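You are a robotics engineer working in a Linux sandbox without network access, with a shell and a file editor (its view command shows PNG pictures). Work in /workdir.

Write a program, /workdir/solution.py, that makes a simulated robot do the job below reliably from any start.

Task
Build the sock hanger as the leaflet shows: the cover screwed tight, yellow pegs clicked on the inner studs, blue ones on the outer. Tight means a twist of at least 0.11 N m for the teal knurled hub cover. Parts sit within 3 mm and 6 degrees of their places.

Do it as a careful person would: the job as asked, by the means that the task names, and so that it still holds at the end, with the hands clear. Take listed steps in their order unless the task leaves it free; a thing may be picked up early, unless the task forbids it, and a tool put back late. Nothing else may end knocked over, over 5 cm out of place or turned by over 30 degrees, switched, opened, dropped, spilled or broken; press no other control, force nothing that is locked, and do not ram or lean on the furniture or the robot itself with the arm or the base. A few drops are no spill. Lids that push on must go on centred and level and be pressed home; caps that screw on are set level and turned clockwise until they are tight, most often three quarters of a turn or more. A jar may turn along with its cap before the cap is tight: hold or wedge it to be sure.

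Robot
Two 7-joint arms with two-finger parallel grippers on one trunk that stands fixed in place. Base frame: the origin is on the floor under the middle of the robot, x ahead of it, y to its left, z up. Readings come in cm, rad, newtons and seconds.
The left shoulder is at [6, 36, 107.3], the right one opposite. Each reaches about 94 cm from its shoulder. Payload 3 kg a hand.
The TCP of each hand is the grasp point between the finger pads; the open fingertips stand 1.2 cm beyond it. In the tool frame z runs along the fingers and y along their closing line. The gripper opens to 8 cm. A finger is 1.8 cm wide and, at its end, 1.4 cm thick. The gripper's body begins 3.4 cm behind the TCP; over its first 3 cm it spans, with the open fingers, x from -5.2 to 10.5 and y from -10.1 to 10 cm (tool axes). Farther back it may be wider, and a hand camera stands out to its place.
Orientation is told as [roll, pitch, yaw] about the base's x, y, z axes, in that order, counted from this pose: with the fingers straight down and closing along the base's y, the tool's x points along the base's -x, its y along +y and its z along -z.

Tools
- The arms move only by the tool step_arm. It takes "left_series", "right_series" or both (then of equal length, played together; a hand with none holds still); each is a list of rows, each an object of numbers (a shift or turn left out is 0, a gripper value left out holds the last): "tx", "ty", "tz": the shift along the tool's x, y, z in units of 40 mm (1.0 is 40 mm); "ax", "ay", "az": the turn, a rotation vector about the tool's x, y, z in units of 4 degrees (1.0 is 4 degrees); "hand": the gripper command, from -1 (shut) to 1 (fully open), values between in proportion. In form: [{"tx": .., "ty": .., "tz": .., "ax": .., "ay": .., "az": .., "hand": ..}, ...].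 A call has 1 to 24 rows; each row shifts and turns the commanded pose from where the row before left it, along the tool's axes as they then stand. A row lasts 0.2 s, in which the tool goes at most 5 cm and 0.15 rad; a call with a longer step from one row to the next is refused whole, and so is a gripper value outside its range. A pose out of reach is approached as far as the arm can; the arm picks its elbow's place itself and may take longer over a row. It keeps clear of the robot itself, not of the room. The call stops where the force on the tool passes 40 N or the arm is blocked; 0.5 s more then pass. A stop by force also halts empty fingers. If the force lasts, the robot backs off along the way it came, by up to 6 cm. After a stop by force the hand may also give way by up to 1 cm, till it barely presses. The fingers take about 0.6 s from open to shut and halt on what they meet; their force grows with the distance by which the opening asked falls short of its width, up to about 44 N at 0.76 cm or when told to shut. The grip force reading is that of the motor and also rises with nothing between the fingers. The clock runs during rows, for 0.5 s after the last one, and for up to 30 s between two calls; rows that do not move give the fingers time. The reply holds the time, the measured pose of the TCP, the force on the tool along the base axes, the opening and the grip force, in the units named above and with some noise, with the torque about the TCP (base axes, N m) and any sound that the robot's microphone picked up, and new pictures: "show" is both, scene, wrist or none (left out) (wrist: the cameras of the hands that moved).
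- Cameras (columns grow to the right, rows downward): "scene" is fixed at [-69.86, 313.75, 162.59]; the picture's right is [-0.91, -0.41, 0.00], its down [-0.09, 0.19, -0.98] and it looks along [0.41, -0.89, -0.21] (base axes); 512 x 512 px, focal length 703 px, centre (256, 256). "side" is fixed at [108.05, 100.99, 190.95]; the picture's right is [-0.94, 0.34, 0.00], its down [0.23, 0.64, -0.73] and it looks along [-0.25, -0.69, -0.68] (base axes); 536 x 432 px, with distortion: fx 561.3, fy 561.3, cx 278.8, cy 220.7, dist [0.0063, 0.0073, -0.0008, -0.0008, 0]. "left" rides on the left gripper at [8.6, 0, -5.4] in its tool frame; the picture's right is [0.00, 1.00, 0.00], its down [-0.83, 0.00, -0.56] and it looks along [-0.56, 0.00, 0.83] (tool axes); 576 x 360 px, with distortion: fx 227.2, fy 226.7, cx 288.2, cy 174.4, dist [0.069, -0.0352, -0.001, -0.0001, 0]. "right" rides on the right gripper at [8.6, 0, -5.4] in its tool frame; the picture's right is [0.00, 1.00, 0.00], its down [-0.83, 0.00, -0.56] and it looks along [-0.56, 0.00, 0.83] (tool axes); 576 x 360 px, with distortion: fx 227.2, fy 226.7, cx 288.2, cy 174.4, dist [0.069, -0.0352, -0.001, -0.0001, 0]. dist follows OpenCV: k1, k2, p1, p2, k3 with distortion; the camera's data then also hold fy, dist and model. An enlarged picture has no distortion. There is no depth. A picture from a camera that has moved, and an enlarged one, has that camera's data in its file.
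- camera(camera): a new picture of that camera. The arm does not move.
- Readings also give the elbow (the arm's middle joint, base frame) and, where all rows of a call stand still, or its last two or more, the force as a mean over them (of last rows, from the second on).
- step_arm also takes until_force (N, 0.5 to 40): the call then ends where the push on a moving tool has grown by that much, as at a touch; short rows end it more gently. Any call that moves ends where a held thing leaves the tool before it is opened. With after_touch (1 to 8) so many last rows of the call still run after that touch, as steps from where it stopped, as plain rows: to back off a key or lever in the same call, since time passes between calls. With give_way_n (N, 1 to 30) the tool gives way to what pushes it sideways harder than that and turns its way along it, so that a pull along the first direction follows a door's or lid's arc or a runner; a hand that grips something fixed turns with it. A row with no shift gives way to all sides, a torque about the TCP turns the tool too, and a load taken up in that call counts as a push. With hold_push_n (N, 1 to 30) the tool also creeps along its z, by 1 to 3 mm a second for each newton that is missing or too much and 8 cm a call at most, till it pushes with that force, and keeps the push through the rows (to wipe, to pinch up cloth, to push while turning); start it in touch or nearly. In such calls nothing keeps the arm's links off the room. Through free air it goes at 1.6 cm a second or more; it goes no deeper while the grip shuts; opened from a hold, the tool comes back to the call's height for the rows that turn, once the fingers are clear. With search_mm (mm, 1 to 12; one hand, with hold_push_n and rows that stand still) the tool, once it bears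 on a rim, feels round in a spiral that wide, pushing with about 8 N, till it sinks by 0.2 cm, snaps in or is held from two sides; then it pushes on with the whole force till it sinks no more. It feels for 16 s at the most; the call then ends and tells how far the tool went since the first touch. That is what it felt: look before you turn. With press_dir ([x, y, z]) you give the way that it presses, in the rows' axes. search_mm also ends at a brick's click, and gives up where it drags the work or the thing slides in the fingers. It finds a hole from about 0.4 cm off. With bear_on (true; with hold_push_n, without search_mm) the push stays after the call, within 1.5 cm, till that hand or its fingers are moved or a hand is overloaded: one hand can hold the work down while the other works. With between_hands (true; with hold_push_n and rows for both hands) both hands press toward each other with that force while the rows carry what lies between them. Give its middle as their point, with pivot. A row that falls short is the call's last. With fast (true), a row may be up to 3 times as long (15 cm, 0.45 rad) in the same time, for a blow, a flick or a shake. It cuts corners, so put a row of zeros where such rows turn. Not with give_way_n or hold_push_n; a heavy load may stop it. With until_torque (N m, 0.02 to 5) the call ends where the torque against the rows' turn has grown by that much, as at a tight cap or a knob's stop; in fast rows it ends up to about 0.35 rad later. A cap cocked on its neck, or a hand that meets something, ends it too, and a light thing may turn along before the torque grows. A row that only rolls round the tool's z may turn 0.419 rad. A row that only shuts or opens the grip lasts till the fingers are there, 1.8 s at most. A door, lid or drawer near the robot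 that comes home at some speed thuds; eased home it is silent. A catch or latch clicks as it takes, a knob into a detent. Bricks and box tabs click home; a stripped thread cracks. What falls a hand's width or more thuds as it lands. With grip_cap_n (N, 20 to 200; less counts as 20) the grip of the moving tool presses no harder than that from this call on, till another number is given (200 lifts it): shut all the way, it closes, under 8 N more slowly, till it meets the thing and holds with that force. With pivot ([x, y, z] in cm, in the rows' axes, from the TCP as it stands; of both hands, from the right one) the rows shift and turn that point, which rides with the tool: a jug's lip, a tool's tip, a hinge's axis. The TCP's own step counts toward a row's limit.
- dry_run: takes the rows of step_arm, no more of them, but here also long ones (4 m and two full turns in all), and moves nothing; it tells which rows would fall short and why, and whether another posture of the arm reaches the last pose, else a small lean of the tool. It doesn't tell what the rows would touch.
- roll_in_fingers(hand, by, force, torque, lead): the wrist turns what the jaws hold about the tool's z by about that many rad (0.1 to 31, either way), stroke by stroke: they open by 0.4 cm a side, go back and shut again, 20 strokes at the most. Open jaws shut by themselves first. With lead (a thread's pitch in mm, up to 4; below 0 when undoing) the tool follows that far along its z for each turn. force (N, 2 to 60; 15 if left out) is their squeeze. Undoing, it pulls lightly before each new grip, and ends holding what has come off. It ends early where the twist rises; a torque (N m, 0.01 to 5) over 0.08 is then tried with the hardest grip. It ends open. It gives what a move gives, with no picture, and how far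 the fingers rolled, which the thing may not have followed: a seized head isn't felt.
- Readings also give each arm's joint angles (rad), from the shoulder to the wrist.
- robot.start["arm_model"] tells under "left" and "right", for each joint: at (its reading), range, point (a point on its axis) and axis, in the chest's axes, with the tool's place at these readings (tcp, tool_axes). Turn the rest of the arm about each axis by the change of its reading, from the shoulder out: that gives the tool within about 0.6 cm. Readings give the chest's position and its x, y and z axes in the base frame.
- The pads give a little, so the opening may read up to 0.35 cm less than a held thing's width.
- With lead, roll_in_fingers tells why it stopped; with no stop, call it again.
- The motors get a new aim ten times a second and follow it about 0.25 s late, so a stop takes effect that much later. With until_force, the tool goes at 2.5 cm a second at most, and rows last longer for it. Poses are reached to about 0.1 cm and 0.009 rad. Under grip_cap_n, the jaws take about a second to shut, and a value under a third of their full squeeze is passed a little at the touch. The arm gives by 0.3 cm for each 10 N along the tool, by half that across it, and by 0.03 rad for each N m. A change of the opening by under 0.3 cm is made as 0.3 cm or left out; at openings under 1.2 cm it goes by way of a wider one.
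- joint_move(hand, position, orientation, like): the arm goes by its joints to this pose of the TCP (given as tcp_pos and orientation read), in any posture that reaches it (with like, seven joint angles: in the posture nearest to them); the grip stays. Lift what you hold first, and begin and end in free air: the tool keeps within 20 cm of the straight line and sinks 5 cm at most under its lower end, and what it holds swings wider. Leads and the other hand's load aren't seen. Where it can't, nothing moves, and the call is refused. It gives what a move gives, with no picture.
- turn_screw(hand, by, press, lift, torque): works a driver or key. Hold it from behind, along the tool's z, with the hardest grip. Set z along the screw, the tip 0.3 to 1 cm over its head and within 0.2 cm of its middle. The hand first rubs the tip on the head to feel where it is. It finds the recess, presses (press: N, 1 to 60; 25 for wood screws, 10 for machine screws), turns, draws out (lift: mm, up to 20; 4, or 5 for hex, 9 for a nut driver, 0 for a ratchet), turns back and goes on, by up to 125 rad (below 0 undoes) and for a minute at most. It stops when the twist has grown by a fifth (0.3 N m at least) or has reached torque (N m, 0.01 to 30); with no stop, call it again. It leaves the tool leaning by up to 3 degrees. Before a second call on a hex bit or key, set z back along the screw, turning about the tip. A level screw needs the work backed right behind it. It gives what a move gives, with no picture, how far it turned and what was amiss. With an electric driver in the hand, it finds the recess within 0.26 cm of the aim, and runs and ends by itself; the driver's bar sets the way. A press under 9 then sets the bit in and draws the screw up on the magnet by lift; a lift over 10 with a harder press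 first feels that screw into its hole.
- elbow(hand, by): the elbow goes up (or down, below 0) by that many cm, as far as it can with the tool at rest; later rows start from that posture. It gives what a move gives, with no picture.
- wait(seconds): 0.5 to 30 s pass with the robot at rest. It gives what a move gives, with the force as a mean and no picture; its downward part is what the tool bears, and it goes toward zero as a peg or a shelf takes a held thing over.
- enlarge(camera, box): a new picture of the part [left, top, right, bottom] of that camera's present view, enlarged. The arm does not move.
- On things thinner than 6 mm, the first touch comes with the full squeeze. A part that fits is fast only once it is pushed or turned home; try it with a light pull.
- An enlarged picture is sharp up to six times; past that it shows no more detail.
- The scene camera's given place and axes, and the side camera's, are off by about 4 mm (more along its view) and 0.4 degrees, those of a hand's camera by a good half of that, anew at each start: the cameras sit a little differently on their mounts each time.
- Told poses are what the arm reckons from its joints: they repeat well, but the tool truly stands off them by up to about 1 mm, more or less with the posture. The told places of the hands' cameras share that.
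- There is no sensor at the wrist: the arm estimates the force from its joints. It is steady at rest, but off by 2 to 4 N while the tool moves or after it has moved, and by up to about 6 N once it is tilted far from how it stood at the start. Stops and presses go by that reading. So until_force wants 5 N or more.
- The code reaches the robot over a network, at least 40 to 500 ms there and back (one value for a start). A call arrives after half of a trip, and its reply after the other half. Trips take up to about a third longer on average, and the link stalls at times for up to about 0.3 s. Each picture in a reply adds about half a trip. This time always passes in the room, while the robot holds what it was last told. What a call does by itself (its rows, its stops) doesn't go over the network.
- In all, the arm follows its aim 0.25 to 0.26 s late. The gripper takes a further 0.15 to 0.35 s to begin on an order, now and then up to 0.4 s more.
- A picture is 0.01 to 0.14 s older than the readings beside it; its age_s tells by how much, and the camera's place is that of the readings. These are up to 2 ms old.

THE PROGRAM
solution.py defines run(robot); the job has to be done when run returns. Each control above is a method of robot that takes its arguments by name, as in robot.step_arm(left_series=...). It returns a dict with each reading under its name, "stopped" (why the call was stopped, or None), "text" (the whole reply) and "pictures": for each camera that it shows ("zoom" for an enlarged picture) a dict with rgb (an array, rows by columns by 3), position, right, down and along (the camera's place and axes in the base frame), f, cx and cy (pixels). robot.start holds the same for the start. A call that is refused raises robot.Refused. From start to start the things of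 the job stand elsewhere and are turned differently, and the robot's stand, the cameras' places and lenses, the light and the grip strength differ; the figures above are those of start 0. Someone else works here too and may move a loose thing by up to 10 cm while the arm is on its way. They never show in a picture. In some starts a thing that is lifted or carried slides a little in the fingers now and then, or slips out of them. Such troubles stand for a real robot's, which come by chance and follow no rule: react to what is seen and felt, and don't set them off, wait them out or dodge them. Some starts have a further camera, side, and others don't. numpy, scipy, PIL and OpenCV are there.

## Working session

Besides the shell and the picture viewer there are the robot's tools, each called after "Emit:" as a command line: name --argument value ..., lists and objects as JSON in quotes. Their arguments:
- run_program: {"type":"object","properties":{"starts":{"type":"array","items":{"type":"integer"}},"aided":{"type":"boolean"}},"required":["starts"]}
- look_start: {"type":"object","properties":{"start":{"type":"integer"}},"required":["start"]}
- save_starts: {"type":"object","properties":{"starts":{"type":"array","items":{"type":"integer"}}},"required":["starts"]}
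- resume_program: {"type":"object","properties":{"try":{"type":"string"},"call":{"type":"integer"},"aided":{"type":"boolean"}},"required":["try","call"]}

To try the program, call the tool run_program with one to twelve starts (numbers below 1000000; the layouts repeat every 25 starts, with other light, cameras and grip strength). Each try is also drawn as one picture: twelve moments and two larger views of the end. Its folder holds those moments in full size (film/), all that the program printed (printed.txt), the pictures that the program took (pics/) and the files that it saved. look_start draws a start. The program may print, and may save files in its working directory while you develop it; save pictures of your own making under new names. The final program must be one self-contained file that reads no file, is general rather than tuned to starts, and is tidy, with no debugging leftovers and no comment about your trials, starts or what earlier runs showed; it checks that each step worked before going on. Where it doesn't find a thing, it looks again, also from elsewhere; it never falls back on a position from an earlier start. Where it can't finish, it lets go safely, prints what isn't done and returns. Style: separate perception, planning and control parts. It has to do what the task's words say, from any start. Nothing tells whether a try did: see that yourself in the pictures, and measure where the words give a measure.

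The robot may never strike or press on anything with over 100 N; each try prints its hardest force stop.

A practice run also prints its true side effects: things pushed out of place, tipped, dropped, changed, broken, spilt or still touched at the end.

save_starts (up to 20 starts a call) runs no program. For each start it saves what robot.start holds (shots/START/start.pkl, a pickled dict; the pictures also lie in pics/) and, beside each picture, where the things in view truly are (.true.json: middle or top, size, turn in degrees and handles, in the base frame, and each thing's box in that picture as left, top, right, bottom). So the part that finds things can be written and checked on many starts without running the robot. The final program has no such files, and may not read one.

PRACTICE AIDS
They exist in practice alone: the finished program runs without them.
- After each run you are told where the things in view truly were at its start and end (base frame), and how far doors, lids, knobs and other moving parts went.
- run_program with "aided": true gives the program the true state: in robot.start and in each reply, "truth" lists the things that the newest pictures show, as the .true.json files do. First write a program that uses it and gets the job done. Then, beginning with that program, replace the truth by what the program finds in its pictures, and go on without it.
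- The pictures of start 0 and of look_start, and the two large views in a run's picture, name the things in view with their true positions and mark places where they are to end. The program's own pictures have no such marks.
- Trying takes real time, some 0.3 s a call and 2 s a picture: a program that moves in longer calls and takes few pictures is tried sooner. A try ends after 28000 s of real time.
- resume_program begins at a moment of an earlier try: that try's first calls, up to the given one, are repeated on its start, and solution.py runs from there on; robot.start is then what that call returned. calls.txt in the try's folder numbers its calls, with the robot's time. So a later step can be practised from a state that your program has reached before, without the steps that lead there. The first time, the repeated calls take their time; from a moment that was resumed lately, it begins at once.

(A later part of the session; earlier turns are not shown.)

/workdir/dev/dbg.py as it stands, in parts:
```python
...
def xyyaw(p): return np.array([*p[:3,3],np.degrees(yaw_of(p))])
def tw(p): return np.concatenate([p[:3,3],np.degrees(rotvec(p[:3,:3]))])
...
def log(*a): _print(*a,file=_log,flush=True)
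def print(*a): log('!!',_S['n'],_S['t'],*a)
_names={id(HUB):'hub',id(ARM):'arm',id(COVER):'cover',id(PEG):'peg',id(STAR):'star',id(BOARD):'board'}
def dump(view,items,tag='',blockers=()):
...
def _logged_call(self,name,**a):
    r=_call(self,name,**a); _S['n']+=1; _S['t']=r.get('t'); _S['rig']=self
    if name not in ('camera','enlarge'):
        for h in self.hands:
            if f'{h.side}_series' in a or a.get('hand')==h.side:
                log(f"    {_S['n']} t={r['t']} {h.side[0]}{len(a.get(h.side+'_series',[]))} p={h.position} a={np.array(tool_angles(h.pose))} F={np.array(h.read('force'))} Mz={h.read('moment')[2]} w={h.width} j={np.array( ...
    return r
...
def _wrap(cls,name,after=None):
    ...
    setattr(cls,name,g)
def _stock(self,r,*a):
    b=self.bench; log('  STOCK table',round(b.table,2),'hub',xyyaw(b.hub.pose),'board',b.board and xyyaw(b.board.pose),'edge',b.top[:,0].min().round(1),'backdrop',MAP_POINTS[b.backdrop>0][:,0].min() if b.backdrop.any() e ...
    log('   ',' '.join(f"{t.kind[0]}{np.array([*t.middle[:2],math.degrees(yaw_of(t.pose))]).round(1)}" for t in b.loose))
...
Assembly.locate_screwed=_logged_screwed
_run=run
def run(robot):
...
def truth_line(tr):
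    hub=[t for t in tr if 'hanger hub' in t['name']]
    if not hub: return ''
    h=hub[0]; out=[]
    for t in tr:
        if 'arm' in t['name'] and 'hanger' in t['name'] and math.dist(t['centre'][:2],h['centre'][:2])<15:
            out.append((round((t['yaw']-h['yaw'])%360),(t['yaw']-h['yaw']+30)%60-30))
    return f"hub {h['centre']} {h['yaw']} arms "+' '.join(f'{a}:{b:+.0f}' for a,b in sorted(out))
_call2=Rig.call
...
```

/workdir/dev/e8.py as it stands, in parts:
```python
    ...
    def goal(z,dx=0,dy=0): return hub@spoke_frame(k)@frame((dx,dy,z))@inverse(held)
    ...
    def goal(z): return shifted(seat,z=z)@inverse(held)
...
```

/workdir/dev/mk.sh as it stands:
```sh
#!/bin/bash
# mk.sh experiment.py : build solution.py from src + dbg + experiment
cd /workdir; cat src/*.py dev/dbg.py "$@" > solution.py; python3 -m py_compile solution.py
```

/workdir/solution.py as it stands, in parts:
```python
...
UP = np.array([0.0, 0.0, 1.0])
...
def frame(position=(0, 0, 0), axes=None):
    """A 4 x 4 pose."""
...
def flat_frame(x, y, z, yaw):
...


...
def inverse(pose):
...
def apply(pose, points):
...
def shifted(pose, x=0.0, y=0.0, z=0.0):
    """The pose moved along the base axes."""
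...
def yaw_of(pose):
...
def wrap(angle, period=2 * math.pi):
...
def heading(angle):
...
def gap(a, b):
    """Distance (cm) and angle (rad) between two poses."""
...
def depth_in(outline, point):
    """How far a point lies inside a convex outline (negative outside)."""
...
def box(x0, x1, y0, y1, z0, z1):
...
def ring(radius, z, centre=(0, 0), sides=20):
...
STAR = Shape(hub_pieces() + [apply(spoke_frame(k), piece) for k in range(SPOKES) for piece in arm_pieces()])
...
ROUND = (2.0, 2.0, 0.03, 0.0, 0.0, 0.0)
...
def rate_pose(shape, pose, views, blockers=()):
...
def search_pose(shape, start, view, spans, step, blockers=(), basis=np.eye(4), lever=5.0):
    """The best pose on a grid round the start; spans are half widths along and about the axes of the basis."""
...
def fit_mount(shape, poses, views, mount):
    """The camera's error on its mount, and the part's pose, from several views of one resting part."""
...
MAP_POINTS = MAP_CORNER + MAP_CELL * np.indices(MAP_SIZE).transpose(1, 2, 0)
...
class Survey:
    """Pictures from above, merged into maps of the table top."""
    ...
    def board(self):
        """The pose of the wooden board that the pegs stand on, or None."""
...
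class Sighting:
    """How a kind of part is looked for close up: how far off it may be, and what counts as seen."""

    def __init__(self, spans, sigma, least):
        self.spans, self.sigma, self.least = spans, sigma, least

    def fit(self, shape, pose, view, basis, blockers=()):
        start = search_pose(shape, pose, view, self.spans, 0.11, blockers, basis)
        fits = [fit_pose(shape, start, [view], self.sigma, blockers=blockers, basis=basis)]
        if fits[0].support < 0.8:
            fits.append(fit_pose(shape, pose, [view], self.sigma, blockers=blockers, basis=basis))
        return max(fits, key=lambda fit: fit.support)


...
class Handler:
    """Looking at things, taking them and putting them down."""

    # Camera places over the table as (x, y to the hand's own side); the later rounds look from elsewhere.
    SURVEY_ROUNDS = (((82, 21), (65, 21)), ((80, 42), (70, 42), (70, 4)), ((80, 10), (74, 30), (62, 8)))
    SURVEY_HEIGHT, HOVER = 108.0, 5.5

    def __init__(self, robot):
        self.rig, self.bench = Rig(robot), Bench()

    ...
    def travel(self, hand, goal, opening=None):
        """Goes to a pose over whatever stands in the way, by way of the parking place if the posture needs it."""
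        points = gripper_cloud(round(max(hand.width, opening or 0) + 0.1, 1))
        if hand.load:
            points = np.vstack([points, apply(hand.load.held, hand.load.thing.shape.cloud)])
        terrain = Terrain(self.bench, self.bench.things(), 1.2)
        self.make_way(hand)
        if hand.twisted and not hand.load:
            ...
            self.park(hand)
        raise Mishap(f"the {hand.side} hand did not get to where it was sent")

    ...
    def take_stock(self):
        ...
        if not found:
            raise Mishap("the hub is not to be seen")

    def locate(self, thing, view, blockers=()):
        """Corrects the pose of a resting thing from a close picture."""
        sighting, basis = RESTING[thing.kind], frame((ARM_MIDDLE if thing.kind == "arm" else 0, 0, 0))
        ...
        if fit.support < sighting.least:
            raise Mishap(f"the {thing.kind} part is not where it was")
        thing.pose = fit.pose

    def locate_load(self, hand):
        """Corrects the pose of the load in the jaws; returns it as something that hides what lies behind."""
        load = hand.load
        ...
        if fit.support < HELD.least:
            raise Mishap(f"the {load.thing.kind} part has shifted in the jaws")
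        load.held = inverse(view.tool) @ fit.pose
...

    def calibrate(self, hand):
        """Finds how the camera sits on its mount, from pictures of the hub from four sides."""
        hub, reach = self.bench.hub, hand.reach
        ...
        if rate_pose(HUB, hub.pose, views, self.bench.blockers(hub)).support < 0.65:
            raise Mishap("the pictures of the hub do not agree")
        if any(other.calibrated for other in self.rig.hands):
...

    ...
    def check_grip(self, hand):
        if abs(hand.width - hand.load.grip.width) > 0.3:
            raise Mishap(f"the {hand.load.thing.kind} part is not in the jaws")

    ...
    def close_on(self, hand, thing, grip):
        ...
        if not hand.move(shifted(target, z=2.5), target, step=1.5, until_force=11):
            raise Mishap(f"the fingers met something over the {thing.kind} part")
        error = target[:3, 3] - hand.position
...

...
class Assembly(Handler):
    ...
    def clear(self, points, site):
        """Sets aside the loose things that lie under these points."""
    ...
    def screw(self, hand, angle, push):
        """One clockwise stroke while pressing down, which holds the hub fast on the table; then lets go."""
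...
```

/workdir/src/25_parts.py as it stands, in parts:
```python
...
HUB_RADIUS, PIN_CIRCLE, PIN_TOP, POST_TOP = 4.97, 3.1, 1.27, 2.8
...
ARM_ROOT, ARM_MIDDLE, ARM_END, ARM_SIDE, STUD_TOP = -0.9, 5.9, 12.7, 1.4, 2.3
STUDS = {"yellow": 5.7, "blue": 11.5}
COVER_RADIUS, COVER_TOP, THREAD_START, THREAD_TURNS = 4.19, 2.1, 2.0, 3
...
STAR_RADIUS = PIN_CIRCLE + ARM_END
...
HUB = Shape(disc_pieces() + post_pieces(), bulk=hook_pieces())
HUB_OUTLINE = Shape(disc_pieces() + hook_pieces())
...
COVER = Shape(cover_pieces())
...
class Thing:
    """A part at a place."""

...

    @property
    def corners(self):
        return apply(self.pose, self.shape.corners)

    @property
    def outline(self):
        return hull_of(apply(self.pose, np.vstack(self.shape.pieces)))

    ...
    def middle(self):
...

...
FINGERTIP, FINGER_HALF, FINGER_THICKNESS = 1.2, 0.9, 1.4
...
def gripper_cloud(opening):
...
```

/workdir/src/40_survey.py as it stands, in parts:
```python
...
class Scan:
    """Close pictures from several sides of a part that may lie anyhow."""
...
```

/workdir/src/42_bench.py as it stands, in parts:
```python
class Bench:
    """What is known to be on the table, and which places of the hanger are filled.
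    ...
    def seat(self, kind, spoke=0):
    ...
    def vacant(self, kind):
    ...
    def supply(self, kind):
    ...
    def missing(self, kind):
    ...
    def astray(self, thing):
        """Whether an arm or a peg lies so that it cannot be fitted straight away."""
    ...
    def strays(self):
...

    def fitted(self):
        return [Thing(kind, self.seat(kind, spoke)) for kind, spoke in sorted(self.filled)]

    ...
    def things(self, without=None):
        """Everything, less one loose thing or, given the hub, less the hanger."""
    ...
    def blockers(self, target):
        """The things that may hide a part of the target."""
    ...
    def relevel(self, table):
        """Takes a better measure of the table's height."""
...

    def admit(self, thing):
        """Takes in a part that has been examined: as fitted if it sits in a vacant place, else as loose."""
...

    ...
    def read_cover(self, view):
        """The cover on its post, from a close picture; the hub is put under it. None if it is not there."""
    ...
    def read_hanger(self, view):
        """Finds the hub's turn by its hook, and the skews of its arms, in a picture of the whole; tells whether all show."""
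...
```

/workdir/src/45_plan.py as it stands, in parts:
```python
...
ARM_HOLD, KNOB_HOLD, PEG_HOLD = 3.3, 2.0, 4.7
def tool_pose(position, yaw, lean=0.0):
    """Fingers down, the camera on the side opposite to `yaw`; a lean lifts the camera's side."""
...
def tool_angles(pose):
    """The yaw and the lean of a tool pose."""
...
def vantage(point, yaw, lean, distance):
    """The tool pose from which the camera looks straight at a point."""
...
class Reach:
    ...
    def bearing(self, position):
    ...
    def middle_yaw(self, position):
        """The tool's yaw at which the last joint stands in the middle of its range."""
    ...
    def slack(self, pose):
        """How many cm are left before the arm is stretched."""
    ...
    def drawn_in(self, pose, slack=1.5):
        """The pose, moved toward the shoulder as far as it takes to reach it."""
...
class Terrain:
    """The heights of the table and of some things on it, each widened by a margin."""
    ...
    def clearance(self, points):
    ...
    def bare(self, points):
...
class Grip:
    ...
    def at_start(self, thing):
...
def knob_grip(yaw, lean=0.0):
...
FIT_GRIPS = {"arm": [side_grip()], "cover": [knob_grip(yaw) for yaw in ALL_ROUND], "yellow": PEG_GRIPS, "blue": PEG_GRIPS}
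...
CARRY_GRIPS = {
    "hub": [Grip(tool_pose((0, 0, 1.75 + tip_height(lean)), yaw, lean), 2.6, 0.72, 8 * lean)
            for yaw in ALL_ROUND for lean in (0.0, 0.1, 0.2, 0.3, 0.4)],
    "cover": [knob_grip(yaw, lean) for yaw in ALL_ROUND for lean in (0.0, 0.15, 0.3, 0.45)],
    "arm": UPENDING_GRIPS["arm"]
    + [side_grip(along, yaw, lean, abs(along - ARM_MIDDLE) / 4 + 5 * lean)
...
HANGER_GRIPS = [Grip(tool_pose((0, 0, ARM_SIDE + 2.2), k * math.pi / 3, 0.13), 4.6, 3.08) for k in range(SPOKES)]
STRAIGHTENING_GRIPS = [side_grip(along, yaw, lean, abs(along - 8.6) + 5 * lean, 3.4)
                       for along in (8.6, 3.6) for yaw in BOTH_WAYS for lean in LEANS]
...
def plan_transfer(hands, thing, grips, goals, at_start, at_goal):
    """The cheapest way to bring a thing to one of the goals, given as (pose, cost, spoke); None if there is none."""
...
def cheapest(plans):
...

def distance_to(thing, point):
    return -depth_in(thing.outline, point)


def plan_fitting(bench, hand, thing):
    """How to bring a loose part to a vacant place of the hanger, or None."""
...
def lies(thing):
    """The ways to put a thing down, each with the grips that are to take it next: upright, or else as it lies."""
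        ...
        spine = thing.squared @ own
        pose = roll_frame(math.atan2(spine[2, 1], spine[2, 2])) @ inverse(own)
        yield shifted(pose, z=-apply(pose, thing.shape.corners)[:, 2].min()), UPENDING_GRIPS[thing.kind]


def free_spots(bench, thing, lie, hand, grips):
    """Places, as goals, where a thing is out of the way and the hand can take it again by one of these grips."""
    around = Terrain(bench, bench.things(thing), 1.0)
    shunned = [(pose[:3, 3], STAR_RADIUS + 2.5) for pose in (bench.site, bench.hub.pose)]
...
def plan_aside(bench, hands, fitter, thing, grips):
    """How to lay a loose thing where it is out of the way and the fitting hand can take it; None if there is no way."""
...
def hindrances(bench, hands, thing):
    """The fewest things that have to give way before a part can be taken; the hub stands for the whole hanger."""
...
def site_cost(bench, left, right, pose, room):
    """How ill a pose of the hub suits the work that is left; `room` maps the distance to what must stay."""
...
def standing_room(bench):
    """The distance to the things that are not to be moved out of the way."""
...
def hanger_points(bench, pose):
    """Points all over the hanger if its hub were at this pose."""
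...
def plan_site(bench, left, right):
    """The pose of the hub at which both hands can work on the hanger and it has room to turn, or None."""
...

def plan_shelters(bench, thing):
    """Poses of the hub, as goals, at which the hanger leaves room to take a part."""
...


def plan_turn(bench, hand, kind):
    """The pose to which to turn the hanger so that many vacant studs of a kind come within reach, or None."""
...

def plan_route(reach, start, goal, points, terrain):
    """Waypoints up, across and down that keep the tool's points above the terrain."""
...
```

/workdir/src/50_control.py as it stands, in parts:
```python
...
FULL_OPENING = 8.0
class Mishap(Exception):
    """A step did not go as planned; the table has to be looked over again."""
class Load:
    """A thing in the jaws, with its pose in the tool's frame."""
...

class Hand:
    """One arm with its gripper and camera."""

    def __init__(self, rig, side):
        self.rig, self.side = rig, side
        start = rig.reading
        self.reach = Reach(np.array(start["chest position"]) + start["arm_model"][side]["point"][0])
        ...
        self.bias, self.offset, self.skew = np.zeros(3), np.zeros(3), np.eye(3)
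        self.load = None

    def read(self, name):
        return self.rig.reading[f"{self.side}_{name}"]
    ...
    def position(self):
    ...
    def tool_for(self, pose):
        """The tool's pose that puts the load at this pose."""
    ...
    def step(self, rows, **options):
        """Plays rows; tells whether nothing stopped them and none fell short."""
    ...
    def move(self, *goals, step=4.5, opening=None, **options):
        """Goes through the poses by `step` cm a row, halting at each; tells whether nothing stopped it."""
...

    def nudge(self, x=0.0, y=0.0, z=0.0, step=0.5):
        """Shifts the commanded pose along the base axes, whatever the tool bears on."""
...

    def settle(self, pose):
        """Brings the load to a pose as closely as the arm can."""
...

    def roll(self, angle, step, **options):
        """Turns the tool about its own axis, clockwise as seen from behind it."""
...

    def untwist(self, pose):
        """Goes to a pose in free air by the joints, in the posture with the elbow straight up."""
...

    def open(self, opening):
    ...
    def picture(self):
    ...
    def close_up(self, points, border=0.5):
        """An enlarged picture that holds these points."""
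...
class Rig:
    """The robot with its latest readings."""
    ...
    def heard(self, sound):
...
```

```bash
cd /workdir && python3 - <<'EOF'
import re
p='src/50_control.py'; s=open(p).read()
s=s.replace('''        self.load = None

    def read(self''','''        self.load = self.last_grip = None
        self.misgivings = collections.Counter()

    def read(self''')
s=s.replace('''class Hand:
    """One arm with its gripper and camera."""
''','''class Hand:
    """One arm with its gripper and camera; `misgivings` make the grips dearer that have lately ended in a mishap."""

    # How far (cm) the tool gives way outward for each newton with which it presses down.
    GIVE = 0.013
''')
s=s.replace('''    @property
    def load_pose(self):''','''    @property
    def holding(self):
        return abs(self.width - self.load.grip.width) < 0.3

    @property
    def load_pose(self):''')
old=s[s.index('    def nudge(self'):s.index('    def settle(self')]
new='''    def shift_rows(self, shift, count):
        shift = self.pose[:3, :3].T @ shift / (4 * count)
        return [dict(zip(("tx", "ty", "tz"), map(float, shift)))] * count

    def nudge(self, x=0.0, y=0.0, z=0.0, step=0.5):
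        """Shifts the commanded pose along the base axes, whatever the tool bears on."""
        count = min(max(1, math.ceil(math.hypot(x, y, z) / step)), 23)
        return self.step(self.shift_rows((x, y, z), count) + [{}])

    def lower(self, pose):
        """Goes gently down to a pose, or till the load bears on something."""
        if not self.move(pose, step=0.4, until_force=9):
            self.nudge(z=max(self.push - 2, 0) / 30)

'''
s=s.replace(old,new)
old=s[s.index('    def roll(self'):s.index('    def untwist(self')]
new='''    def screw(self, angle, push, torque):
        """Turns the tool clockwise about its axis while pressing down; tells whether the twist stayed under `torque`."""
        give = self.GIVE * push * heading(self.reach.bearing(self.position))
        self.step(self.shift_rows((*-give, 0), 2) + [{}] * 2, hold_push_n=push)
        count = min(math.ceil(abs(angle) / 0.05), 24)
        free = self.step([{"az": math.degrees(angle) / (4 * count)}] * count, hold_push_n=push, until_torque=torque)
        self.nudge(*give, max(self.push - 2, 0) / 20)
        return free

'''
s=s.replace(old,new)
open(p,'w').write(s)

p='src/42_bench.py'; s=open(p).read()
s=s.replace('''    def fitted(self):''','''    def crowd(self):
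        """The loose things that the hanger would meet if it turned."""
        return [thing for thing in self.loose if thing.distance_to(self.hub.middle) < STAR_RADIUS + 1]

    def askew(self, limit):
        return [spoke for spoke, skew in enumerate(self.skews) if abs(skew) > limit]

    def fitted(self):''')
s=s.replace('''    def admit(self, thing):''','''    def forget(self, thing):
        if thing in self.loose:
            self.loose.remove(thing)

    def admit(self, thing):''')
open(p,'w').write(s)

p='src/25_parts.py'; s=open(p).read()
s=s.replace('''@ inverse(own)


def placed''','''@ inverse(own)

    def distance_to(self, point):
        return -depth_in(self.outline, point)


def placed''')
open(p,'w').write(s)

p='src/45_plan.py'; s=open(p).read()
s=s.replace('''def distance_to(thing, point):
    return -depth_in(thing.outline, point)


''','')
s=re.sub(r'distance_to\(thing, ',r'thing.distance_to(',s)
s=s.replace('''def plan_route(reach''','''def plan_straightening(bench, hands, spoke):
    """How to pinch a fitted arm, or None."""
    arm, terrain = Thing("arm", bench.seat("arm", spoke)), Terrain(bench, bench.things(), 0.2)
    return plan_transfer(hands, arm, STRAIGHTENING_GRIPS, [(arm.pose, 0.0, spoke)], terrain, terrain)


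def plan_view(bench, reach, pose, opening):
    """A pose for a picture, drawn in and raised as far as it has to be."""
    terrain = Terrain(bench, bench.things(), 1.2)
    pose = reach.drawn_in(pose)
    return reach.drawn_in(shifted(pose, z=max(0.5 - terrain.clearance(apply(pose, gripper_cloud(opening))), 0)))


def plan_route(reach''')
s=s.replace('''def plan_shelters(bench''','''def obstacles(bench, goal):
    """The loose things that lie where the hanger is to go, or on its way if it has loose arms and must stay low."""
    now = bench.hub.pose
    turn, shift = wrap(yaw_of(goal) - yaw_of(now)), goal[:3, 3] - now[:3, 3]
    shares = np.linspace(0, 1, 25) if bench.filled and bench.vacant("cover") else [1.0]
    points = np.vstack([hanger_points(bench, shifted(now @ flat_frame(0, 0, 0, t * turn), *(t * shift))) for t in shares])
    return [thing for thing in bench.loose if not Terrain(bench, [thing], 0.8).bare(points)]


def plan_carrying(bench, hands, goals):
    """How to bring the hub, with all that is on it, to one of the goals; None if there is no way."""
    terrain = Terrain(bench, bench.others(), 0.4)
    grips = CARRY_GRIPS["hub"] if bench.vacant("cover") else HANGER_GRIPS
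    return plan_transfer(hands, bench.hub, grips, goals, terrain, terrain)


def plan_shelters(bench''')
open(p,'w').write(s)
EOF
cat > src/55_handling.py <<'EOF'
class Sighting:
    """How a kind of part is looked for close up: how far off it may be, and what counts as seen."""

    def __init__(self, spans, sigma, least):
        self.spans, self.sigma, self.least = spans, sigma, least

    def fit(self, shape, pose, view, basis, blockers=()):
        start = search_pose(shape, pose, [view], self.spans, 0.11, blockers, basis)
        fits = [fit_pose(shape, start, [view], self.sigma, blockers=blockers, basis=basis)]
        if fits[0].support < 0.8:
            fits.append(fit_pose(shape, pose, [view], self.sigma, blockers=blockers, basis=basis))
        return max(fits, key=lambda fit: fit.support)


# A resting part may be off along the table; a held one slides between the pads and tips about their line.
RESTING = {
    "hub": Sighting((0.9, 0.9, 0, 0, 0, 0.1), (1, 1, 0.25, 0, 0, 0.2), 0.55),
    "arm": Sighting((0.7, 0.7, 0, 0, 0, 0.08), (2, 2, 0.05, 0, 0, 0.3), 0.62),
    "cover": Sighting((0.9, 0.9, 0, 0, 0, 0), ROUND, 0.55),
    **dict.fromkeys(STUDS, Sighting((0.7, 0.7, 0, 0, 0, 0.1), (1, 1, 0.05, 0.01, 0.01, 0.2), 0.5)),
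}
HELD = Sighting((0.55, 0, 0.33, 0, 0.2, 0), (0.3, 0.1, 0.12, 0.01, 0.08, 0.015), 0.45)


class Handler:
    """Looking at things, taking them and putting them down."""

    # Camera places over the table as (x, y to the hand's own side); the later rounds look from elsewhere.
    SURVEY_ROUNDS = (((82, 21), (65, 21)), ((80, 42), (70, 42), (70, 4)), ((80, 10), (74, 30), (62, 8)))
    SURVEY_HEIGHT, HOVER = 108.0, 5.5

    def __init__(self, robot):
        self.rig, self.bench = Rig(robot), Bench()
        self.setbacks = 0

    def fitter(self, kind):
        return self.rig.left if kind == "arm" else self.rig.right

    # Getting about

    def travel(self, hand, goal, opening=None):
        """Goes to a pose over whatever stands in the way, by way of the parking place if the posture needs it."""
        bench, carried = self.bench, hand.load and hand.load.thing
        points = gripper_cloud(round(max(hand.width, opening or 0) + 0.1, 1))
        if carried:
            own = hanger_points(bench, np.eye(4)) if carried is bench.hub else carried.shape.cloud
            points = np.vstack([points, apply(hand.load.held, own)])
        terrain = Terrain(bench, bench.things(carried), 1.2)
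        self.make_way(hand)
        if hand.twisted and not carried:
            self.park(hand)
        for _ in range(2):
            route = plan_route(hand.reach, hand.pose, goal, points, terrain)
            arrived = hand.move(*route, step=3.5 if carried else 4.5, opening=opening)
            if carried:
                self.check_grip(hand)
            if arrived:
                return
            if self.rig.reading["stopped"] or carried is bench.hub:
                break
            self.park(hand)
        raise Mishap(f"the {hand.side} hand did not get to where it was sent")

    def rise(self, hand, level):
        if hand.position[2] < level:
            hand.move(shifted(hand.pose, z=level - hand.position[2]), step=3)

    def park(self, hand):
        place = np.array([58.0, 64.0 * hand.reach.sign, self.SURVEY_HEIGHT - 6])
        pose = tool_pose(place, hand.reach.middle_yaw(place) - 0.6 * hand.reach.sign)
        if np.linalg.norm(hand.position - place) > 3:
            self.rise(hand, place[2] - 8)
            hand.move(pose)
        if abs(hand.read("joint angles")[2]) > 0.5 or np.linalg.norm(hand.position - place) > 3:
            hand.untwist(pose)

    def make_way(self, hand):
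        for other in self.rig.hands:
            if other is not hand:
                self.park(other)

    def face(self, hand, point, turn, lean, distance, opening):
        """Points the camera at a point, the wrist turned so far from its middle, and a little otherwise after a setback."""
        yaw = hand.reach.middle_yaw(point) + turn * hand.reach.sign + (0.0, 0.15, -0.3, 0.3, -0.15)[self.setbacks % 5]
        pose = shifted(vantage(point, yaw, lean, distance), *heading(yaw))
        self.travel(hand, plan_view(self.bench, hand.reach, pose, opening), opening)

    # Looking

    def survey_views(self, places):
        views = []
        for hand in sorted(self.rig.hands, key=lambda hand: abs(hand.position[1])):
            self.make_way(hand)
            self.rise(hand, self.SURVEY_HEIGHT - 14)
            for x, y in places:
                hand.move(vantage(np.array([x, y * hand.reach.sign, self.SURVEY_HEIGHT]), math.pi, 0.6, 0), opening=FULL_OPENING)
                views.append(hand.picture())
        return views

    def take_stock(self):
        """Finds the hub and all parts that are still to be fitted; from more places while some are missing or mishaps recur."""
        bench, views, untouched = self.bench, [], self.bench.hub is None
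        for count, places in enumerate(self.SURVEY_ROUNDS, 1):
            views += self.survey_views(places)
            if count >= min(self.setbacks, len(self.SURVEY_ROUNDS)) and bench.read(Survey(views, bench.table), untouched):
                return
        if bench.hub is None:
            raise Mishap("the hub is not to be seen")

    def examine(self, hunch):
        """Looks at a glimpsed part from three sides to find out how it lies."""
        bench, spot = self.bench, np.append(hunch.middle[:2], self.bench.table)
        if bench.missing(hunch.kind):
            hand = min(self.rig.hands, key=lambda hand: math.dist(hand.reach.shoulder, spot) - 6 * (hand is self.fitter(hunch.kind)))
            half, views = 8 if hunch.kind == "arm" else 6, []
            for turn in (1.9, 0.0, -1.9):
                self.face(hand, spot + UP, turn, 0.15, 22, FULL_OPENING)
                views.append(hand.close_up(spot + box(-half, half, -half, half, 1, 1), 0))
            known = [thing for thing in bench.things() if thing not in bench.hunches]
            fit = Scan(views, hunch, known, bench.table).fit()
            if fit.support > 0.55 and fit.count > 150:
                bench.admit(Thing(hunch.kind, fit.pose))
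        bench.hunches.remove(hunch)

    def overview(self):
        """Finds how the covered hanger is turned and how its arms lie."""
        bench, hand = self.bench, self.rig.right
        self.travel(hand, hand.reach.drawn_in(vantage(bench.hub.pose[:3, 3], math.pi, 0.6, 27)), FULL_OPENING)
        view = hand.close_up(apply(bench.hub.pose, ring(STAR_RADIUS, 1)), 0.5)
        self.locate_cover(view)
        if not bench.read_hanger(view):
            raise Mishap("the hanger does not look as it should")

    def locate(self, thing, view, blockers=()):
        """Corrects the pose of a resting thing from a close picture."""
        if thing is self.bench.hub and not self.bench.vacant("cover"):
            self.locate_cover(view)
            return
        sighting, basis = RESTING[thing.kind], inverse(thing.pose) @ frame(thing.middle)
        fit = sighting.fit(thing.shape, thing.pose, view, basis, self.bench.blockers(thing) + list(blockers))
        if fit.support < sighting.least:
            self.bench.forget(thing)
            raise Mishap(f"the {thing.kind} part is not where it was")
        thing.pose = fit.pose

    def locate_cover(self, view):
        cover = self.bench.read_cover(view)
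        if cover is None:
            self.bench.filled.discard(("cover", 0))
            raise Mishap("the cover is not where it was")
        return cover

    def locate_load(self, hand):
        """Corrects the pose of the load in the jaws; returns it as something that hides what lies behind."""
        load = hand.load
        points = apply(load.held, load.thing.shape.corners)
        view = hand.close_up(apply(hand.pose, points[points[:, 0] > -4]), 0.7)
        fit = HELD.fit(load.thing.shape, view.tool @ load.held, view, inverse(load.held))
        if fit.support < HELD.least:
            raise Mishap(f"the {load.thing.kind} part has shifted in the jaws")
        load.held = inverse(view.tool) @ fit.pose
        return [(load.thing.shape, fit.pose)]

    def calibrate(self, hand):
        """Finds how the camera sits on its mount, from pictures of the hub from four sides."""
        hub = self.bench.hub
        before, views, poses = hub.pose, [], []
        for turn, lean in ((1.9, 0.0), (0.5, -0.25), (-0.9, 0.0), (-2.1, 0.45)):
            self.face(hand, hub.pose[:3, 3] + UP, turn, lean, 16, 5.0)
            views.append(hand.close_up(hub.corners, 0.9))
            self.locate(hub, views[-1])
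            poses.append(hub.pose)
        mount, hub.pose = fit_mount(HUB, poses, views, hand.mount)
        if rate_pose(HUB, hub.pose, views, self.bench.blockers(hub)).support < 0.65:
            raise Mishap("the pictures of the hub do not agree")
        if any(other.calibrated for other in self.rig.hands):
            hand.bias = hand.bias + (0, 0, self.bench.table - hub.pose[2, 3])
            hub.pose[2, 3] = self.bench.table
        self.bench.relevel(hub.pose[2, 3])
        hand.mount, hand.calibrated = mount, True

    # Taking and putting down

    def check_grip(self, hand):
        if not hand.holding:
            raise Mishap(f"the {hand.load.thing.kind} part is not in the jaws")

    def approach(self, plan):
        """Goes over the thing and looks at it close up; tells whether the plan still holds."""
        hand, thing, grip = plan.hand, plan.thing, plan.grip
        hand.last_grip, before = grip, thing.pose
        self.travel(hand, shifted(grip.at_start(thing), z=self.HOVER), grip.opening)
        self.locate(thing, hand.close_up(thing.corners, 0.9))
        distance, angle = gap(before, thing.pose)
        return distance < 0.9 and angle < 0.12 and hand.reach.slack(grip.at_start(thing)) > 0.4

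    def take(self, planner):
        """Grips a thing as planned, planning anew if it lies otherwise than thought; returns the plan, if there is one."""
        for plan in itertools.islice(iter(planner, None), 4):
            if self.approach(plan):
                self.close_on(plan.hand, plan.thing, plan.grip)
                return plan
        return None

    def close_on(self, hand, thing, grip):
        target = grip.at_start(thing)
        self.bench.forget(thing)
        if not hand.move(shifted(target, z=2.5), target, step=1.5, until_force=11):
            raise Mishap(f"the fingers met something over the {thing.kind} part")
        error = target[:3, 3] - hand.position
        if np.linalg.norm(error) > 0.16:
            hand.nudge(*(0.8 * error))
        hand.open(0)
        hand.load = Load(thing, inverse(hand.pose) @ thing.squared, grip)
        self.check_grip(hand)

    def let_go(self, hand, lift=3.5):
        opening = min(max(hand.load.grip.opening, hand.width + 1.0), FULL_OPENING)
        hand.load = None
        hand.open(opening)
        hand.move(shifted(hand.pose, z=lift), step=2)

    def put_down(self, hand, goal):
        """Puts the load down at a pose and looks whether it has stayed there."""
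        thing, tool = hand.load.thing, hand.tool_for(goal @ hand.load.grip.release)
        self.travel(hand, shifted(tool, z=0.8))
        hand.lower(shifted(tool, z=-0.03))
        thing.pose = goal
        if thing is not self.bench.hub:
            self.bench.loose.append(thing)
        self.let_go(hand, self.HOVER)
        self.locate(thing, hand.close_up(thing.corners, 0.9))

    def set_down(self, hand):
        """Lowers whatever is in the jaws till it bears on something, and lets go."""
        if hand.width > 0.2:
            hand.lower(shifted(hand.pose, z=min(self.bench.table + 1.5 - hand.position[2], 0)))
        self.let_go(hand)

    def unload(self, hand):
        """Lays a loose part in a sound grip aside; anything else is let go where it is."""
        thing, grip = hand.load.thing, hand.load.grip
        try:
            if hand.holding and thing is not self.bench.hub and self.bench.missing(thing.kind):
                hand.move(shifted(hand.pose, z=4), step=2)
                thing.pose = hand.pose @ inverse(grip.pose)
                plan = plan_aside(self.bench, [hand], self.fitter(thing.kind), thing, [grip])
                if plan:
                    self.put_down(hand, plan.goal)
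        finally:
            if hand.load:
                self.set_down(hand)

    def transfer(self, planner):
        """Takes a thing and puts it down as planned; tells whether there was a way."""
        plan = self.take(planner)
        if plan:
            self.put_down(plan.hand, plan.goal)
        return plan is not None

    def set_aside(self, thing):
        """Lays a loose thing where it is out of the way and within easy reach; tells whether there was a way."""
        return self.transfer(lambda: plan_aside(self.bench, self.rig.hands, self.fitter(thing.kind), thing, CARRY_GRIPS[thing.kind]))

    def carry_hanger(self, goals):
        """Brings the hanger to one of the goals; tells whether there was a way. What leant on it has to be examined anew."""
        bench = self.bench
        leaning = [thing for thing in bench.crowd() if bench.astray(thing)]
        if not self.transfer(lambda: plan_carrying(bench, self.rig.hands, goals)):
            return False
        for thing in leaning:
            bench.forget(thing)
            bench.hunches.append(thing)
        return True
EOF
cat > src/60_job.py <<'EOF'
# ============================================================================
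# The job
# ============================================================================


class Assembly(Handler):
    """The steps of the leaflet, each checked before the next one begins."""

    # So many steps may pass without a further part being fitted.
    PATIENCE = 45
    # Where to aim beside the seen place of a pin or stud, one try after the other.
    MISSES = ((0, 0, 0), (0, 0, 0), (0.15, 0, 0), (-0.15, 0, 0), (0, 0.15, 0), (0, -0.15, 0))
    # The cover runs down in long strokes under a light press, till it is just short of its seat. Under the firm
    # press the hub holds about twice the twist that is asked for before it slips on the table.
    RUN_DOWN, LONG_STROKE, LIGHT_PUSH = 2 * math.pi * THREAD_TURNS - 0.5, 5.1, 12.0
    FIRM_STROKE, PROOF_STROKE, FIRM_PUSH, FIRM_TORQUE = 1.2, 0.35, 24.0, 0.24
    SKEW_LIMIT = math.radians(1.3)

    def __init__(self, robot):
        super().__init__(robot)
        self.informed = self.sited = self.tight = self.inspected = False
        self.turned = 0.0

    def advance(self):
        """Does the next thing that is to be done."""
        bench = self.bench
        uncalibrated = [hand for hand in self.rig.hands if not hand.calibrated]
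        colours = list(filter(bench.vacant, STUDS))
        if not self.informed:
            return self.recover()
        if uncalibrated:
            return self.calibrate(uncalibrated[-1])
        if bench.hunches:
            return self.examine(bench.hunches[0])
        if any(map(self.set_aside, bench.strays())):
            return None
        if not self.sited:
            return self.site_hub()
        if bench.vacant("arm"):
            return self.fit_arm()
        if bench.vacant("cover"):
            return self.fit_cover()
        if not self.tight:
            return self.run_down() if self.turned < self.RUN_DOWN else self.tighten()
        return self.fit_peg(colours[0]) if colours else self.inspect()

    def work(self):
        """Goes on till the hanger is built or nothing helps any more."""
        most, idle = 0, 0
        while self.undone() and idle < self.PATIENCE:
            try:
                self.advance()
            except Mishap as mishap:
                print(f"Looking the table over again: {mishap}.")
                self.informed, self.setbacks = False, self.setbacks + 1
                for hand in self.rig.hands:
                    hand.misgivings[hand.last_grip] += 1.5
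            done, idle = len(self.bench.filled) + self.tight, idle + 1
            if done > most:
                most, idle, self.setbacks = done, 0, 0
                for hand in self.rig.hands:
                    hand.misgivings.clear()

    def recover(self):
        """Frees the hands and finds out how everything lies."""
        for hand in self.rig.hands:
            if hand.load:
                self.unload(hand)
        self.take_stock()
        self.informed = True
        if site_cost(self.bench, self.rig.left.reach, self.rig.right.reach, self.bench.hub.pose, standing_room(self.bench)) == math.inf:
            self.sited = False

    def finish(self):
        """Lets go of anything that is still held and takes the hands away."""
        for hand in self.rig.hands:
            if hand.load:
                self.set_down(hand)
        for hand in sorted(self.rig.hands, key=lambda hand: abs(hand.position[1]), reverse=True):
            self.park(hand)

    def undone(self):
        names = {"arm": "arms", "cover": "cover", "yellow": "yellow pegs", "blue": "blue pegs"}
        items = [f"{name} ({len(self.bench.vacant(kind))} missing)" for kind, name in names.items() if self.bench.vacant(kind)]
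        return items + ["tightening the cover"] * (not self.tight) + ["the last check"] * (not self.inspected)

    # Getting at parts

    def take_part(self, kind):
        """Takes the loose part that is easiest to fit; returns the plan, or None if none can go straight to its place."""
        bench = self.bench
        if not bench.supply(kind):
            raise Mishap(f"no {kind} part is to be seen")
        return self.take(lambda: cheapest(plan_fitting(bench, self.fitter(kind), thing) for thing in bench.supply(kind)))

    def fetch(self, things):
        """Lays one of these things at a better place, or else moves what keeps the hands from it."""
        if not any(map(self.set_aside, things)) and not any(map(self.make_room, things)):
            raise Mishap("a part cannot be taken where it lies")

    def make_room(self, thing):
        bench = self.bench
        others = hindrances(bench, self.rig.hands, thing)
        if any(self.set_aside(other) for other in others if other is not bench.hub):
            return True
        if bench.hub not in others or not self.carry_hanger(plan_shelters(bench, thing)):
            return False
        self.sited = False
        if thing in bench.loose:
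            self.set_aside(thing)
        return True

    def check_seat(self, thing, spoke, view, sigma):
        """Marks a place as filled if the picture shows the part sitting in it."""
        fit = fit_pose(thing.shape, thing.pose, [view], sigma, blockers=self.bench.blockers(thing))
        distance, angle = gap(thing.pose, fit.pose)
        if fit.support < 0.45 or distance > 0.3 or angle > 0.1:
            raise Mishap(f"the {thing.kind} part does not sit in its place")
        self.bench.filled.add((thing.kind, spoke))

    # Step 1: the hub

    def site_hub(self):
        """Puts the hub where both hands can work on it."""
        bench = self.bench
        site = plan_site(bench, self.rig.left.reach, self.rig.right.reach)
        if site is None:
            raise Mishap("there is no room for the hanger")
        bench.site, things = site, obstacles(bench, site)
        self.sited = not things and self.carry_hanger([(site, 0.0, None)])
        if not self.sited:
            self.fetch(things or bench.crowd())

    # Step 2: the arms

    def fit_arm(self):
        bench, hub = self.bench, self.bench.hub
        plan = self.take_part("arm")
        if plan is None:
            return self.fetch(bench.crowd() or sorted(bench.supply("arm"), key=lambda arm: arm.middle[0]))
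        hand, spoke = plan.hand, plan.spoke
        self.travel(hand, hand.tool_for(shifted(bench.seat("arm", spoke), z=1.35)))
        for miss in self.MISSES:
            self.locate(hub, hand.close_up(hub.corners, 0), self.locate_load(hand))
            if inverse(hand.load.held)[0, 3] < HUB_RADIUS - PIN_CIRCLE + FINGER_HALF + 0.05:
                raise Mishap("the arm is held too near its hole")
            if self.drop_on_pin(hand, bench.seat("arm", spoke) @ frame(miss)):
                break
        else:
            raise Mishap("the arm does not go onto its pin")
        self.let_go(hand, 4)
        arm = Thing("arm", bench.seat("arm", spoke))
        view = hand.close_up(np.vstack([hub.corners, arm.corners]), 0)
        self.locate(hub, view, placed([arm]))
        return self.check_seat(Thing("arm", bench.seat("arm", spoke)), spoke, view, (0.3, 0.3, 0.3, 0.02, 0.05, 0.05))

    def drop_on_pin(self, hand, seat):
        """Lowers the held arm onto its pin; if it stays on top, lifts it again and says so."""
        hand.settle(shifted(seat, z=1.1))
        start = hand.load_pose[2, 3] - seat[2, 3]
        hand.nudge(z=0.55 - start, step=1)
        self.check_grip(hand)
        if hand.load_pose[2, 3] - seat[2, 3] > 0.76:
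            hand.nudge(z=0.8, step=1)
            return False
        hand.nudge(z=-0.52, step=0.3)
        return True

    # Step 3: the cover

    def wound_back(self, hand, height, angle):
        """The tool's pose over the hub, with the wrist wound back for a clockwise turn by that angle."""
        point = self.bench.hub.pose[:3, 3] + (height + KNOB_HOLD) * UP
        return tool_pose(point, hand.reach.middle_yaw(point) + max(angle / 2, 1.5))

    def fit_cover(self):
        bench, hub = self.bench, self.bench.hub
        plan = self.take_part("cover")
        if plan is None:
            return self.fetch(bench.supply("cover"))
        hand = plan.hand
        tool = self.wound_back(hand, 5.3, self.LONG_STROKE)
        self.travel(hand, shifted(tool, *(5 * heading(tool_angles(tool)[0]))))
        self.locate(hub, hand.close_up(hub.corners, 0), self.locate_load(hand))
        top = flat_frame(*hub.pose[:3, 3] + (POST_TOP + 0.3) * UP, yaw_of(hand.load_pose))
        hand.move(hand.tool_for(shifted(top, z=1)))
        hand.settle(top)
        hand.nudge(z=THREAD_START - 0.15 - (hand.load_pose[2, 3] - hub.pose[2, 3]), step=0.4)
        self.check_grip(hand)
        if hand.load_pose[2, 3] - hub.pose[2, 3] > THREAD_START + 0.35:
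            hand.nudge(z=2)
            raise Mishap("the cover does not go onto the post")
        bench.filled.add(("cover", 0))
        self.turned, self.tight = 0.0, False
        return self.run_down()

    def turn_cover(self, angle, push, torque):
        """One stroke while pressing down, which holds the hub fast on the table; tells whether the twist stayed low."""
        hand = self.fitter("cover")
        if not hand.load:
            self.travel(hand, self.wound_back(hand, THREAD_START + 2.2, angle), knob_grip(0).opening)
            cover = self.locate_cover(hand.close_up(self.bench.hub.corners, 0.5))
            self.close_on(hand, cover, knob_grip(tool_angles(hand.pose)[0]))
        free = hand.screw(angle, push, torque)
        self.check_grip(hand)
        self.let_go(hand, 1.2)
        return free

    def run_down(self):
        angle = min(self.LONG_STROKE, self.RUN_DOWN + 0.01 - self.turned)
        self.turn_cover(angle, self.LIGHT_PUSH, 0.7)
        self.turned += angle

    def straighten(self, spoke):
        """Pinches an arm that lies askew in its channel, which turns it straight."""
        plan = plan_straightening(self.bench, self.rig.hands, spoke)
        if plan and self.approach(plan):
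            plan.thing.pose = plan.thing.pose @ flat_frame(0, 0, 0, -self.bench.skews[spoke])
            self.close_on(plan.hand, plan.thing, plan.grip)
            self.let_go(plan.hand)
            self.bench.skews[spoke] = 0.0

    def drive_home(self):
        """Turns the cover till, twice in a row, the twist has passed the mark or has dragged the hub round."""
        hub, home = self.bench.hub, False
        for _ in range(20):
            before = yaw_of(hub.pose)
            free = self.turn_cover(self.PROOF_STROKE if home else self.FIRM_STROKE, self.FIRM_PUSH, self.FIRM_TORQUE)
            self.overview()
            was_home, home = home, not free or abs(wrap(yaw_of(hub.pose) - before)) > 0.1
            if was_home and home:
                return
        raise Mishap("the cover does not get tight")

    def tighten(self):
        """Straightens the arms and clamps them with the cover; eases it and begins again while they lie askew."""
        bench = self.bench
        if bench.crowd():
            return self.fetch(bench.crowd())
        self.overview()
        for attempt in range(3):
            if attempt:
                self.turn_cover(-0.6, self.FIRM_PUSH, 0.7)
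                self.overview()
            for spoke in bench.askew(0.7 * self.SKEW_LIMIT):
                self.straighten(spoke)
            self.drive_home()
            if not bench.askew(self.SKEW_LIMIT):
                break
        self.tight = True
        return None

    # Steps 4 and 5: the pegs

    def fit_peg(self, colour):
        bench, hand = self.bench, self.fitter(colour)
        plan = self.take_part(colour)
        if plan is None:
            pose = plan_turn(bench, hand, colour)
            if pose is None or not self.carry_hanger([(pose, 0.0, None)]):
                self.fetch(bench.crowd() or bench.supply(colour))
            return
        arm = Thing("arm", bench.seat("arm", plan.spoke))
        on_arm, under_arm = inverse(arm.pose) @ plan.goal, inverse(arm.pose) @ bench.hub.pose
        self.travel(hand, hand.tool_for(shifted(plan.goal, z=2.2)))
        for miss in self.MISSES:
            around = apply(arm.pose @ on_arm, box(-3.5, 3.5, -1, 1, -ARM_SIDE, 0))
            self.locate(arm, hand.close_up(around), self.locate_load(hand))
            bench.hub.pose = arm.pose @ under_arm
            if self.snap_on(hand, arm.pose @ on_arm @ frame(miss)):
                break
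        else:
            raise Mishap("the peg does not click onto its stud")
        self.let_go(hand)
        peg = Thing(colour, arm.pose @ on_arm)
        self.check_seat(peg, plan.spoke, hand.close_up(peg.corners, 1.0), (0.3, 0.3, 0.3, 0.05, 0.05, 0.1))

    def snap_on(self, hand, seat):
        """Presses the held peg onto its stud till it clicks; if it does not, lifts it again and says so."""
        hand.settle(shifted(seat, z=1.2))
        aim = hand.load_pose[2, 3] - seat[2, 3]
        for depth in np.arange(-0.35, -1.4, -0.15):
            hand.nudge(z=depth - aim, step=0.25)
            aim, clicked = depth, self.rig.heard("snap")
            if clicked or hand.push > 26:
                break
        hand.nudge(z=hand.load_pose[2, 3] - seat[2, 3] - aim)
        self.check_grip(hand)
        if not clicked:
            hand.move(hand.tool_for(shifted(seat, z=2.2)), step=1)
        return clicked

    # The last check

    def inspect(self):
        """Looks the whole hanger over; what does not show in its place counts as not fitted."""
        self.take_stock()
        self.inspected = not any(map(self.bench.vacant, FIT_GRIPS))


def run(robot):
    job = Assembly(robot)
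    try:
        job.work()
    finally:
        job.finish()
        print(f"Not done: {', '.join(job.undone())}." if job.undone() else "The sock hanger is built.")
EOF
python3 - <<'EOF'
p='/workdir/dev/dbg.py'; s=open(p).read()
s=s.replace(",id(STAR):'star'",",id(HUB_OUTLINE):'outline'")
a=s.index("def _stock"); b=s.index("_run=run")
s=s[:a]+'''def desc(t):
    return f"{t.kind[0]}{np.array([*t.middle[:2],math.degrees(yaw_of(t.pose))]).round(1)}"+('' if t.upright else f"(z{t.middle[2]:.1f} up{t.pose[2,:3].round(2)})")
def _stock(self,r,*a):
    b=self.bench; log('  STOCK table',round(b.table,2),'hub',xyyaw(b.hub.pose),'board',b.board and xyyaw(b.board.pose),'edge',b.top[:,0].min().round(1),'backdrop',MAP_POINTS[b.backdrop>0][:,0].min() if b.backdrop.any() else None,'filled',len(b.filled))
    log('    loose',' '.join(map(desc,b.loose))); log('    hunches',' '.join(map(desc,b.hunches)))
_wrap(Handler,'take_stock',_stock)
_wrap(Handler,'calibrate',lambda s,r,h:log('  MOUNT',h.side,(h.mount*[1,1,1,100,100,100]).round(3).tolist(),'bias',h.bias,'hub',xyyaw(s.bench.hub.pose)))
_wrap(Handler,'take',lambda s,r,*a:log('  TOOK',r.thing.kind,r.hand.side,'spoke',r.spoke,'grip',np.array([*r.grip.pose[:3,3],*tool_angles(r.grip.pose),r.grip.width]),'tool',np.array(tool_angles(r.hand.pose)),'goal',xyyaw(r.goal),'up',r.goal[2,2].round(2),'cost',round(r.cost,2)) if r else log('  NOPLAN'))
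for _n in ('set_aside','put_down','examine','unload','set_down','carry_hanger'): _wrap(Handler,_n)
for _n in ('site_hub','fit_arm','fit_cover','tighten','straighten','fit_peg','inspect','recover','finish','fetch','make_room'): _wrap(Assembly,_n)
_wrap(Assembly,'turn_cover',lambda s,r,*a:log('  TURNED free',r))
_cs=Assembly.check_seat
def _logged_seat(self,thing,spoke,view,sigma):
    f=fit_pose(thing.shape,thing.pose,[view],sigma,blockers=self.bench.blockers(thing))
    log(f"  SEAT {_S['n']} {thing.kind} {spoke} s={f.support:.2f}",tw(inverse(thing.pose)@f.pose))
    try: return _cs(self,thing,spoke,view,sigma)
    except Mishap: dump(view,[(thing.shape,f.pose)],'seat'); raise
Assembly.check_seat=_logged_seat
_fp=fit_pose; _last=[]
def fit_pose(*a,**k):
    f=_fp(*a,**k); _last.append(f); del _last[:-8]; return f
_rc=Bench.read_cover
def _logged_cover(self,view):
    c=_rc(self,view); f=_last[-1]; log(f"  COVER {_S['n']} s={f.support:.2f}",f.pose[:3,3],'h',round(f.pose[2,3]-self.hub.pose[2,3],3))
    if f.support<0.65: dump(view,[(COVER,f.pose)],'cover')
    return c
Bench.read_cover=_logged_cover
_rh=Bench.read_hanger
def _logged_hanger(self,view):
    r=_rh(self,view); log(f"  HANGER {_S['n']} hub",xyyaw(self.hub.pose),'skews',np.degrees(self.skews).round(1),'s',np.array([f.support for f in _last[-7:]]))
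    if not r or not _S.get('hanger'): _S['hanger']=1; dump(view,[(HUB_OUTLINE,self.hub.pose)]+placed(self.fitted()),'hanger')
    return r
Bench.read_hanger=_logged_hanger
_sf=Scan.fit
def _logged_scan(self):
    f=_sf(self); t=Thing(self.hunch.kind,f.pose); log(f"  SCAN {_S['n']} s={f.support:.2f} n={f.count}",desc(self.hunch),'->',desc(t),'low',round(t.corners[:,2].min()-self.table,2))
    for k,v in enumerate(self.views): dump(v,[(t.shape,t.pose)],f'scan{k}',self.blockers)
    import pickle
    with open(f"scan{_S['n']:04d}.pkl",'wb') as o:
        pickle.dump(dict(hunch=(self.hunch.kind,self.hunch.pose),known=[(k.kind,k.pose) for k in self.known],table=self.table,n=_S['n'],
                         views=[dict(rgb=cv2.imencode('.png',v.rgb)[1].tobytes(),pose=v.pose.tolist(),f=float(v.focal[0]),c=(v.centre+0.5).tolist(),tool=v.tool.tolist()) for v in self.views]),o)
    return f
Scan.fit=_logged_scan
'''+s[b:]
s=s.replace("out.append((round((t['yaw']-h['yaw'])%360),(t['yaw']-h['yaw']+30)%60-30))","out.append((round((t['yaw']-h['yaw']+60)%360),(t['yaw']-h['yaw']+30)%60-30))").replace("{b:+.0f}","{b:+.1f}")
open(p,'w').write(s)
EOF
dev/mk.sh && python3 -m pyflakes solution.py 2>/dev/null | head; python3 -c "
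import solution" ; grep -n "SKEW\|skew" src/*.py | head -30
```

```text
src/25_parts.py:22:def seat_frame(kind, spoke, skew=0.0):
src/25_parts.py:23:    """The place of a part in the hub's frame; `skew` is how far its arm is turned in its channel."""
src/25_parts.py:26:    return spoke_frame(spoke) @ flat_frame(0, 0, 0, skew) @ frame((STUDS[kind], 0, ARM_SIDE) if kind in STUDS else (0, 0, 0))
src/35_fit.py:84:        skew = np.linalg.norm(du * across[:, 1:] - dv * across[:, :1], axis=2)
src/35_fit.py:85:        scores.append((np.maximum(square - skew, 0) / (square + 10)).mean(1))
src/42_bench.py:11:        self.skews = [0.0] * SPOKES
src/42_bench.py:14:        return self.hub.pose @ seat_frame(kind, spoke, self.skews[spoke])
src/42_bench.py:36:    def askew(self, limit):
src/42_bench.py:37:        return [spoke for spoke, skew in enumerate(self.skews) if abs(skew) > limit]
src/42_bench.py:129:        """Finds the hub's turn by its hook, and the skews of its arms, in a picture of the whole; tells whether all show."""
src/42_bench.py:138:            self.skews[spoke] = wrap(yaw_of(fit.pose) - yaw_of(arm.pose))
src/50_control.py:31:        self.bias, self.offset, self.skew = np.zeros(3), np.zeros(3), np.eye(3)
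src/50_control.py:46:        return frame(self.position, self.skew @ turn @ FINGERS_DOWN)
src/50_control.py:146:        self.skew = rotation(rotvec(view.tool[:3, :3] @ self.pose[:3, :3].T @ self.skew))
src/60_job.py:17:    SKEW_LIMIT = math.radians(1.3)
src/60_job.py:215:        """Pinches an arm that lies askew in its channel, which turns it straight."""
src/60_job.py:218:            plan.thing.pose = plan.thing.pose @ flat_frame(0, 0, 0, -self.bench.skews[spoke])
src/60_job.py:221:            self.bench.skews[spoke] = 0.0
src/60_job.py:236:        """Straightens the arms and clamps them with the cover; eases it and begins again while they lie askew."""
src/60_job.py:245:            for spoke in bench.askew(0.7 * self.SKEW_LIMIT):
src/60_job.py:248:            if not bench.askew(self.SKEW_LIMIT):
```

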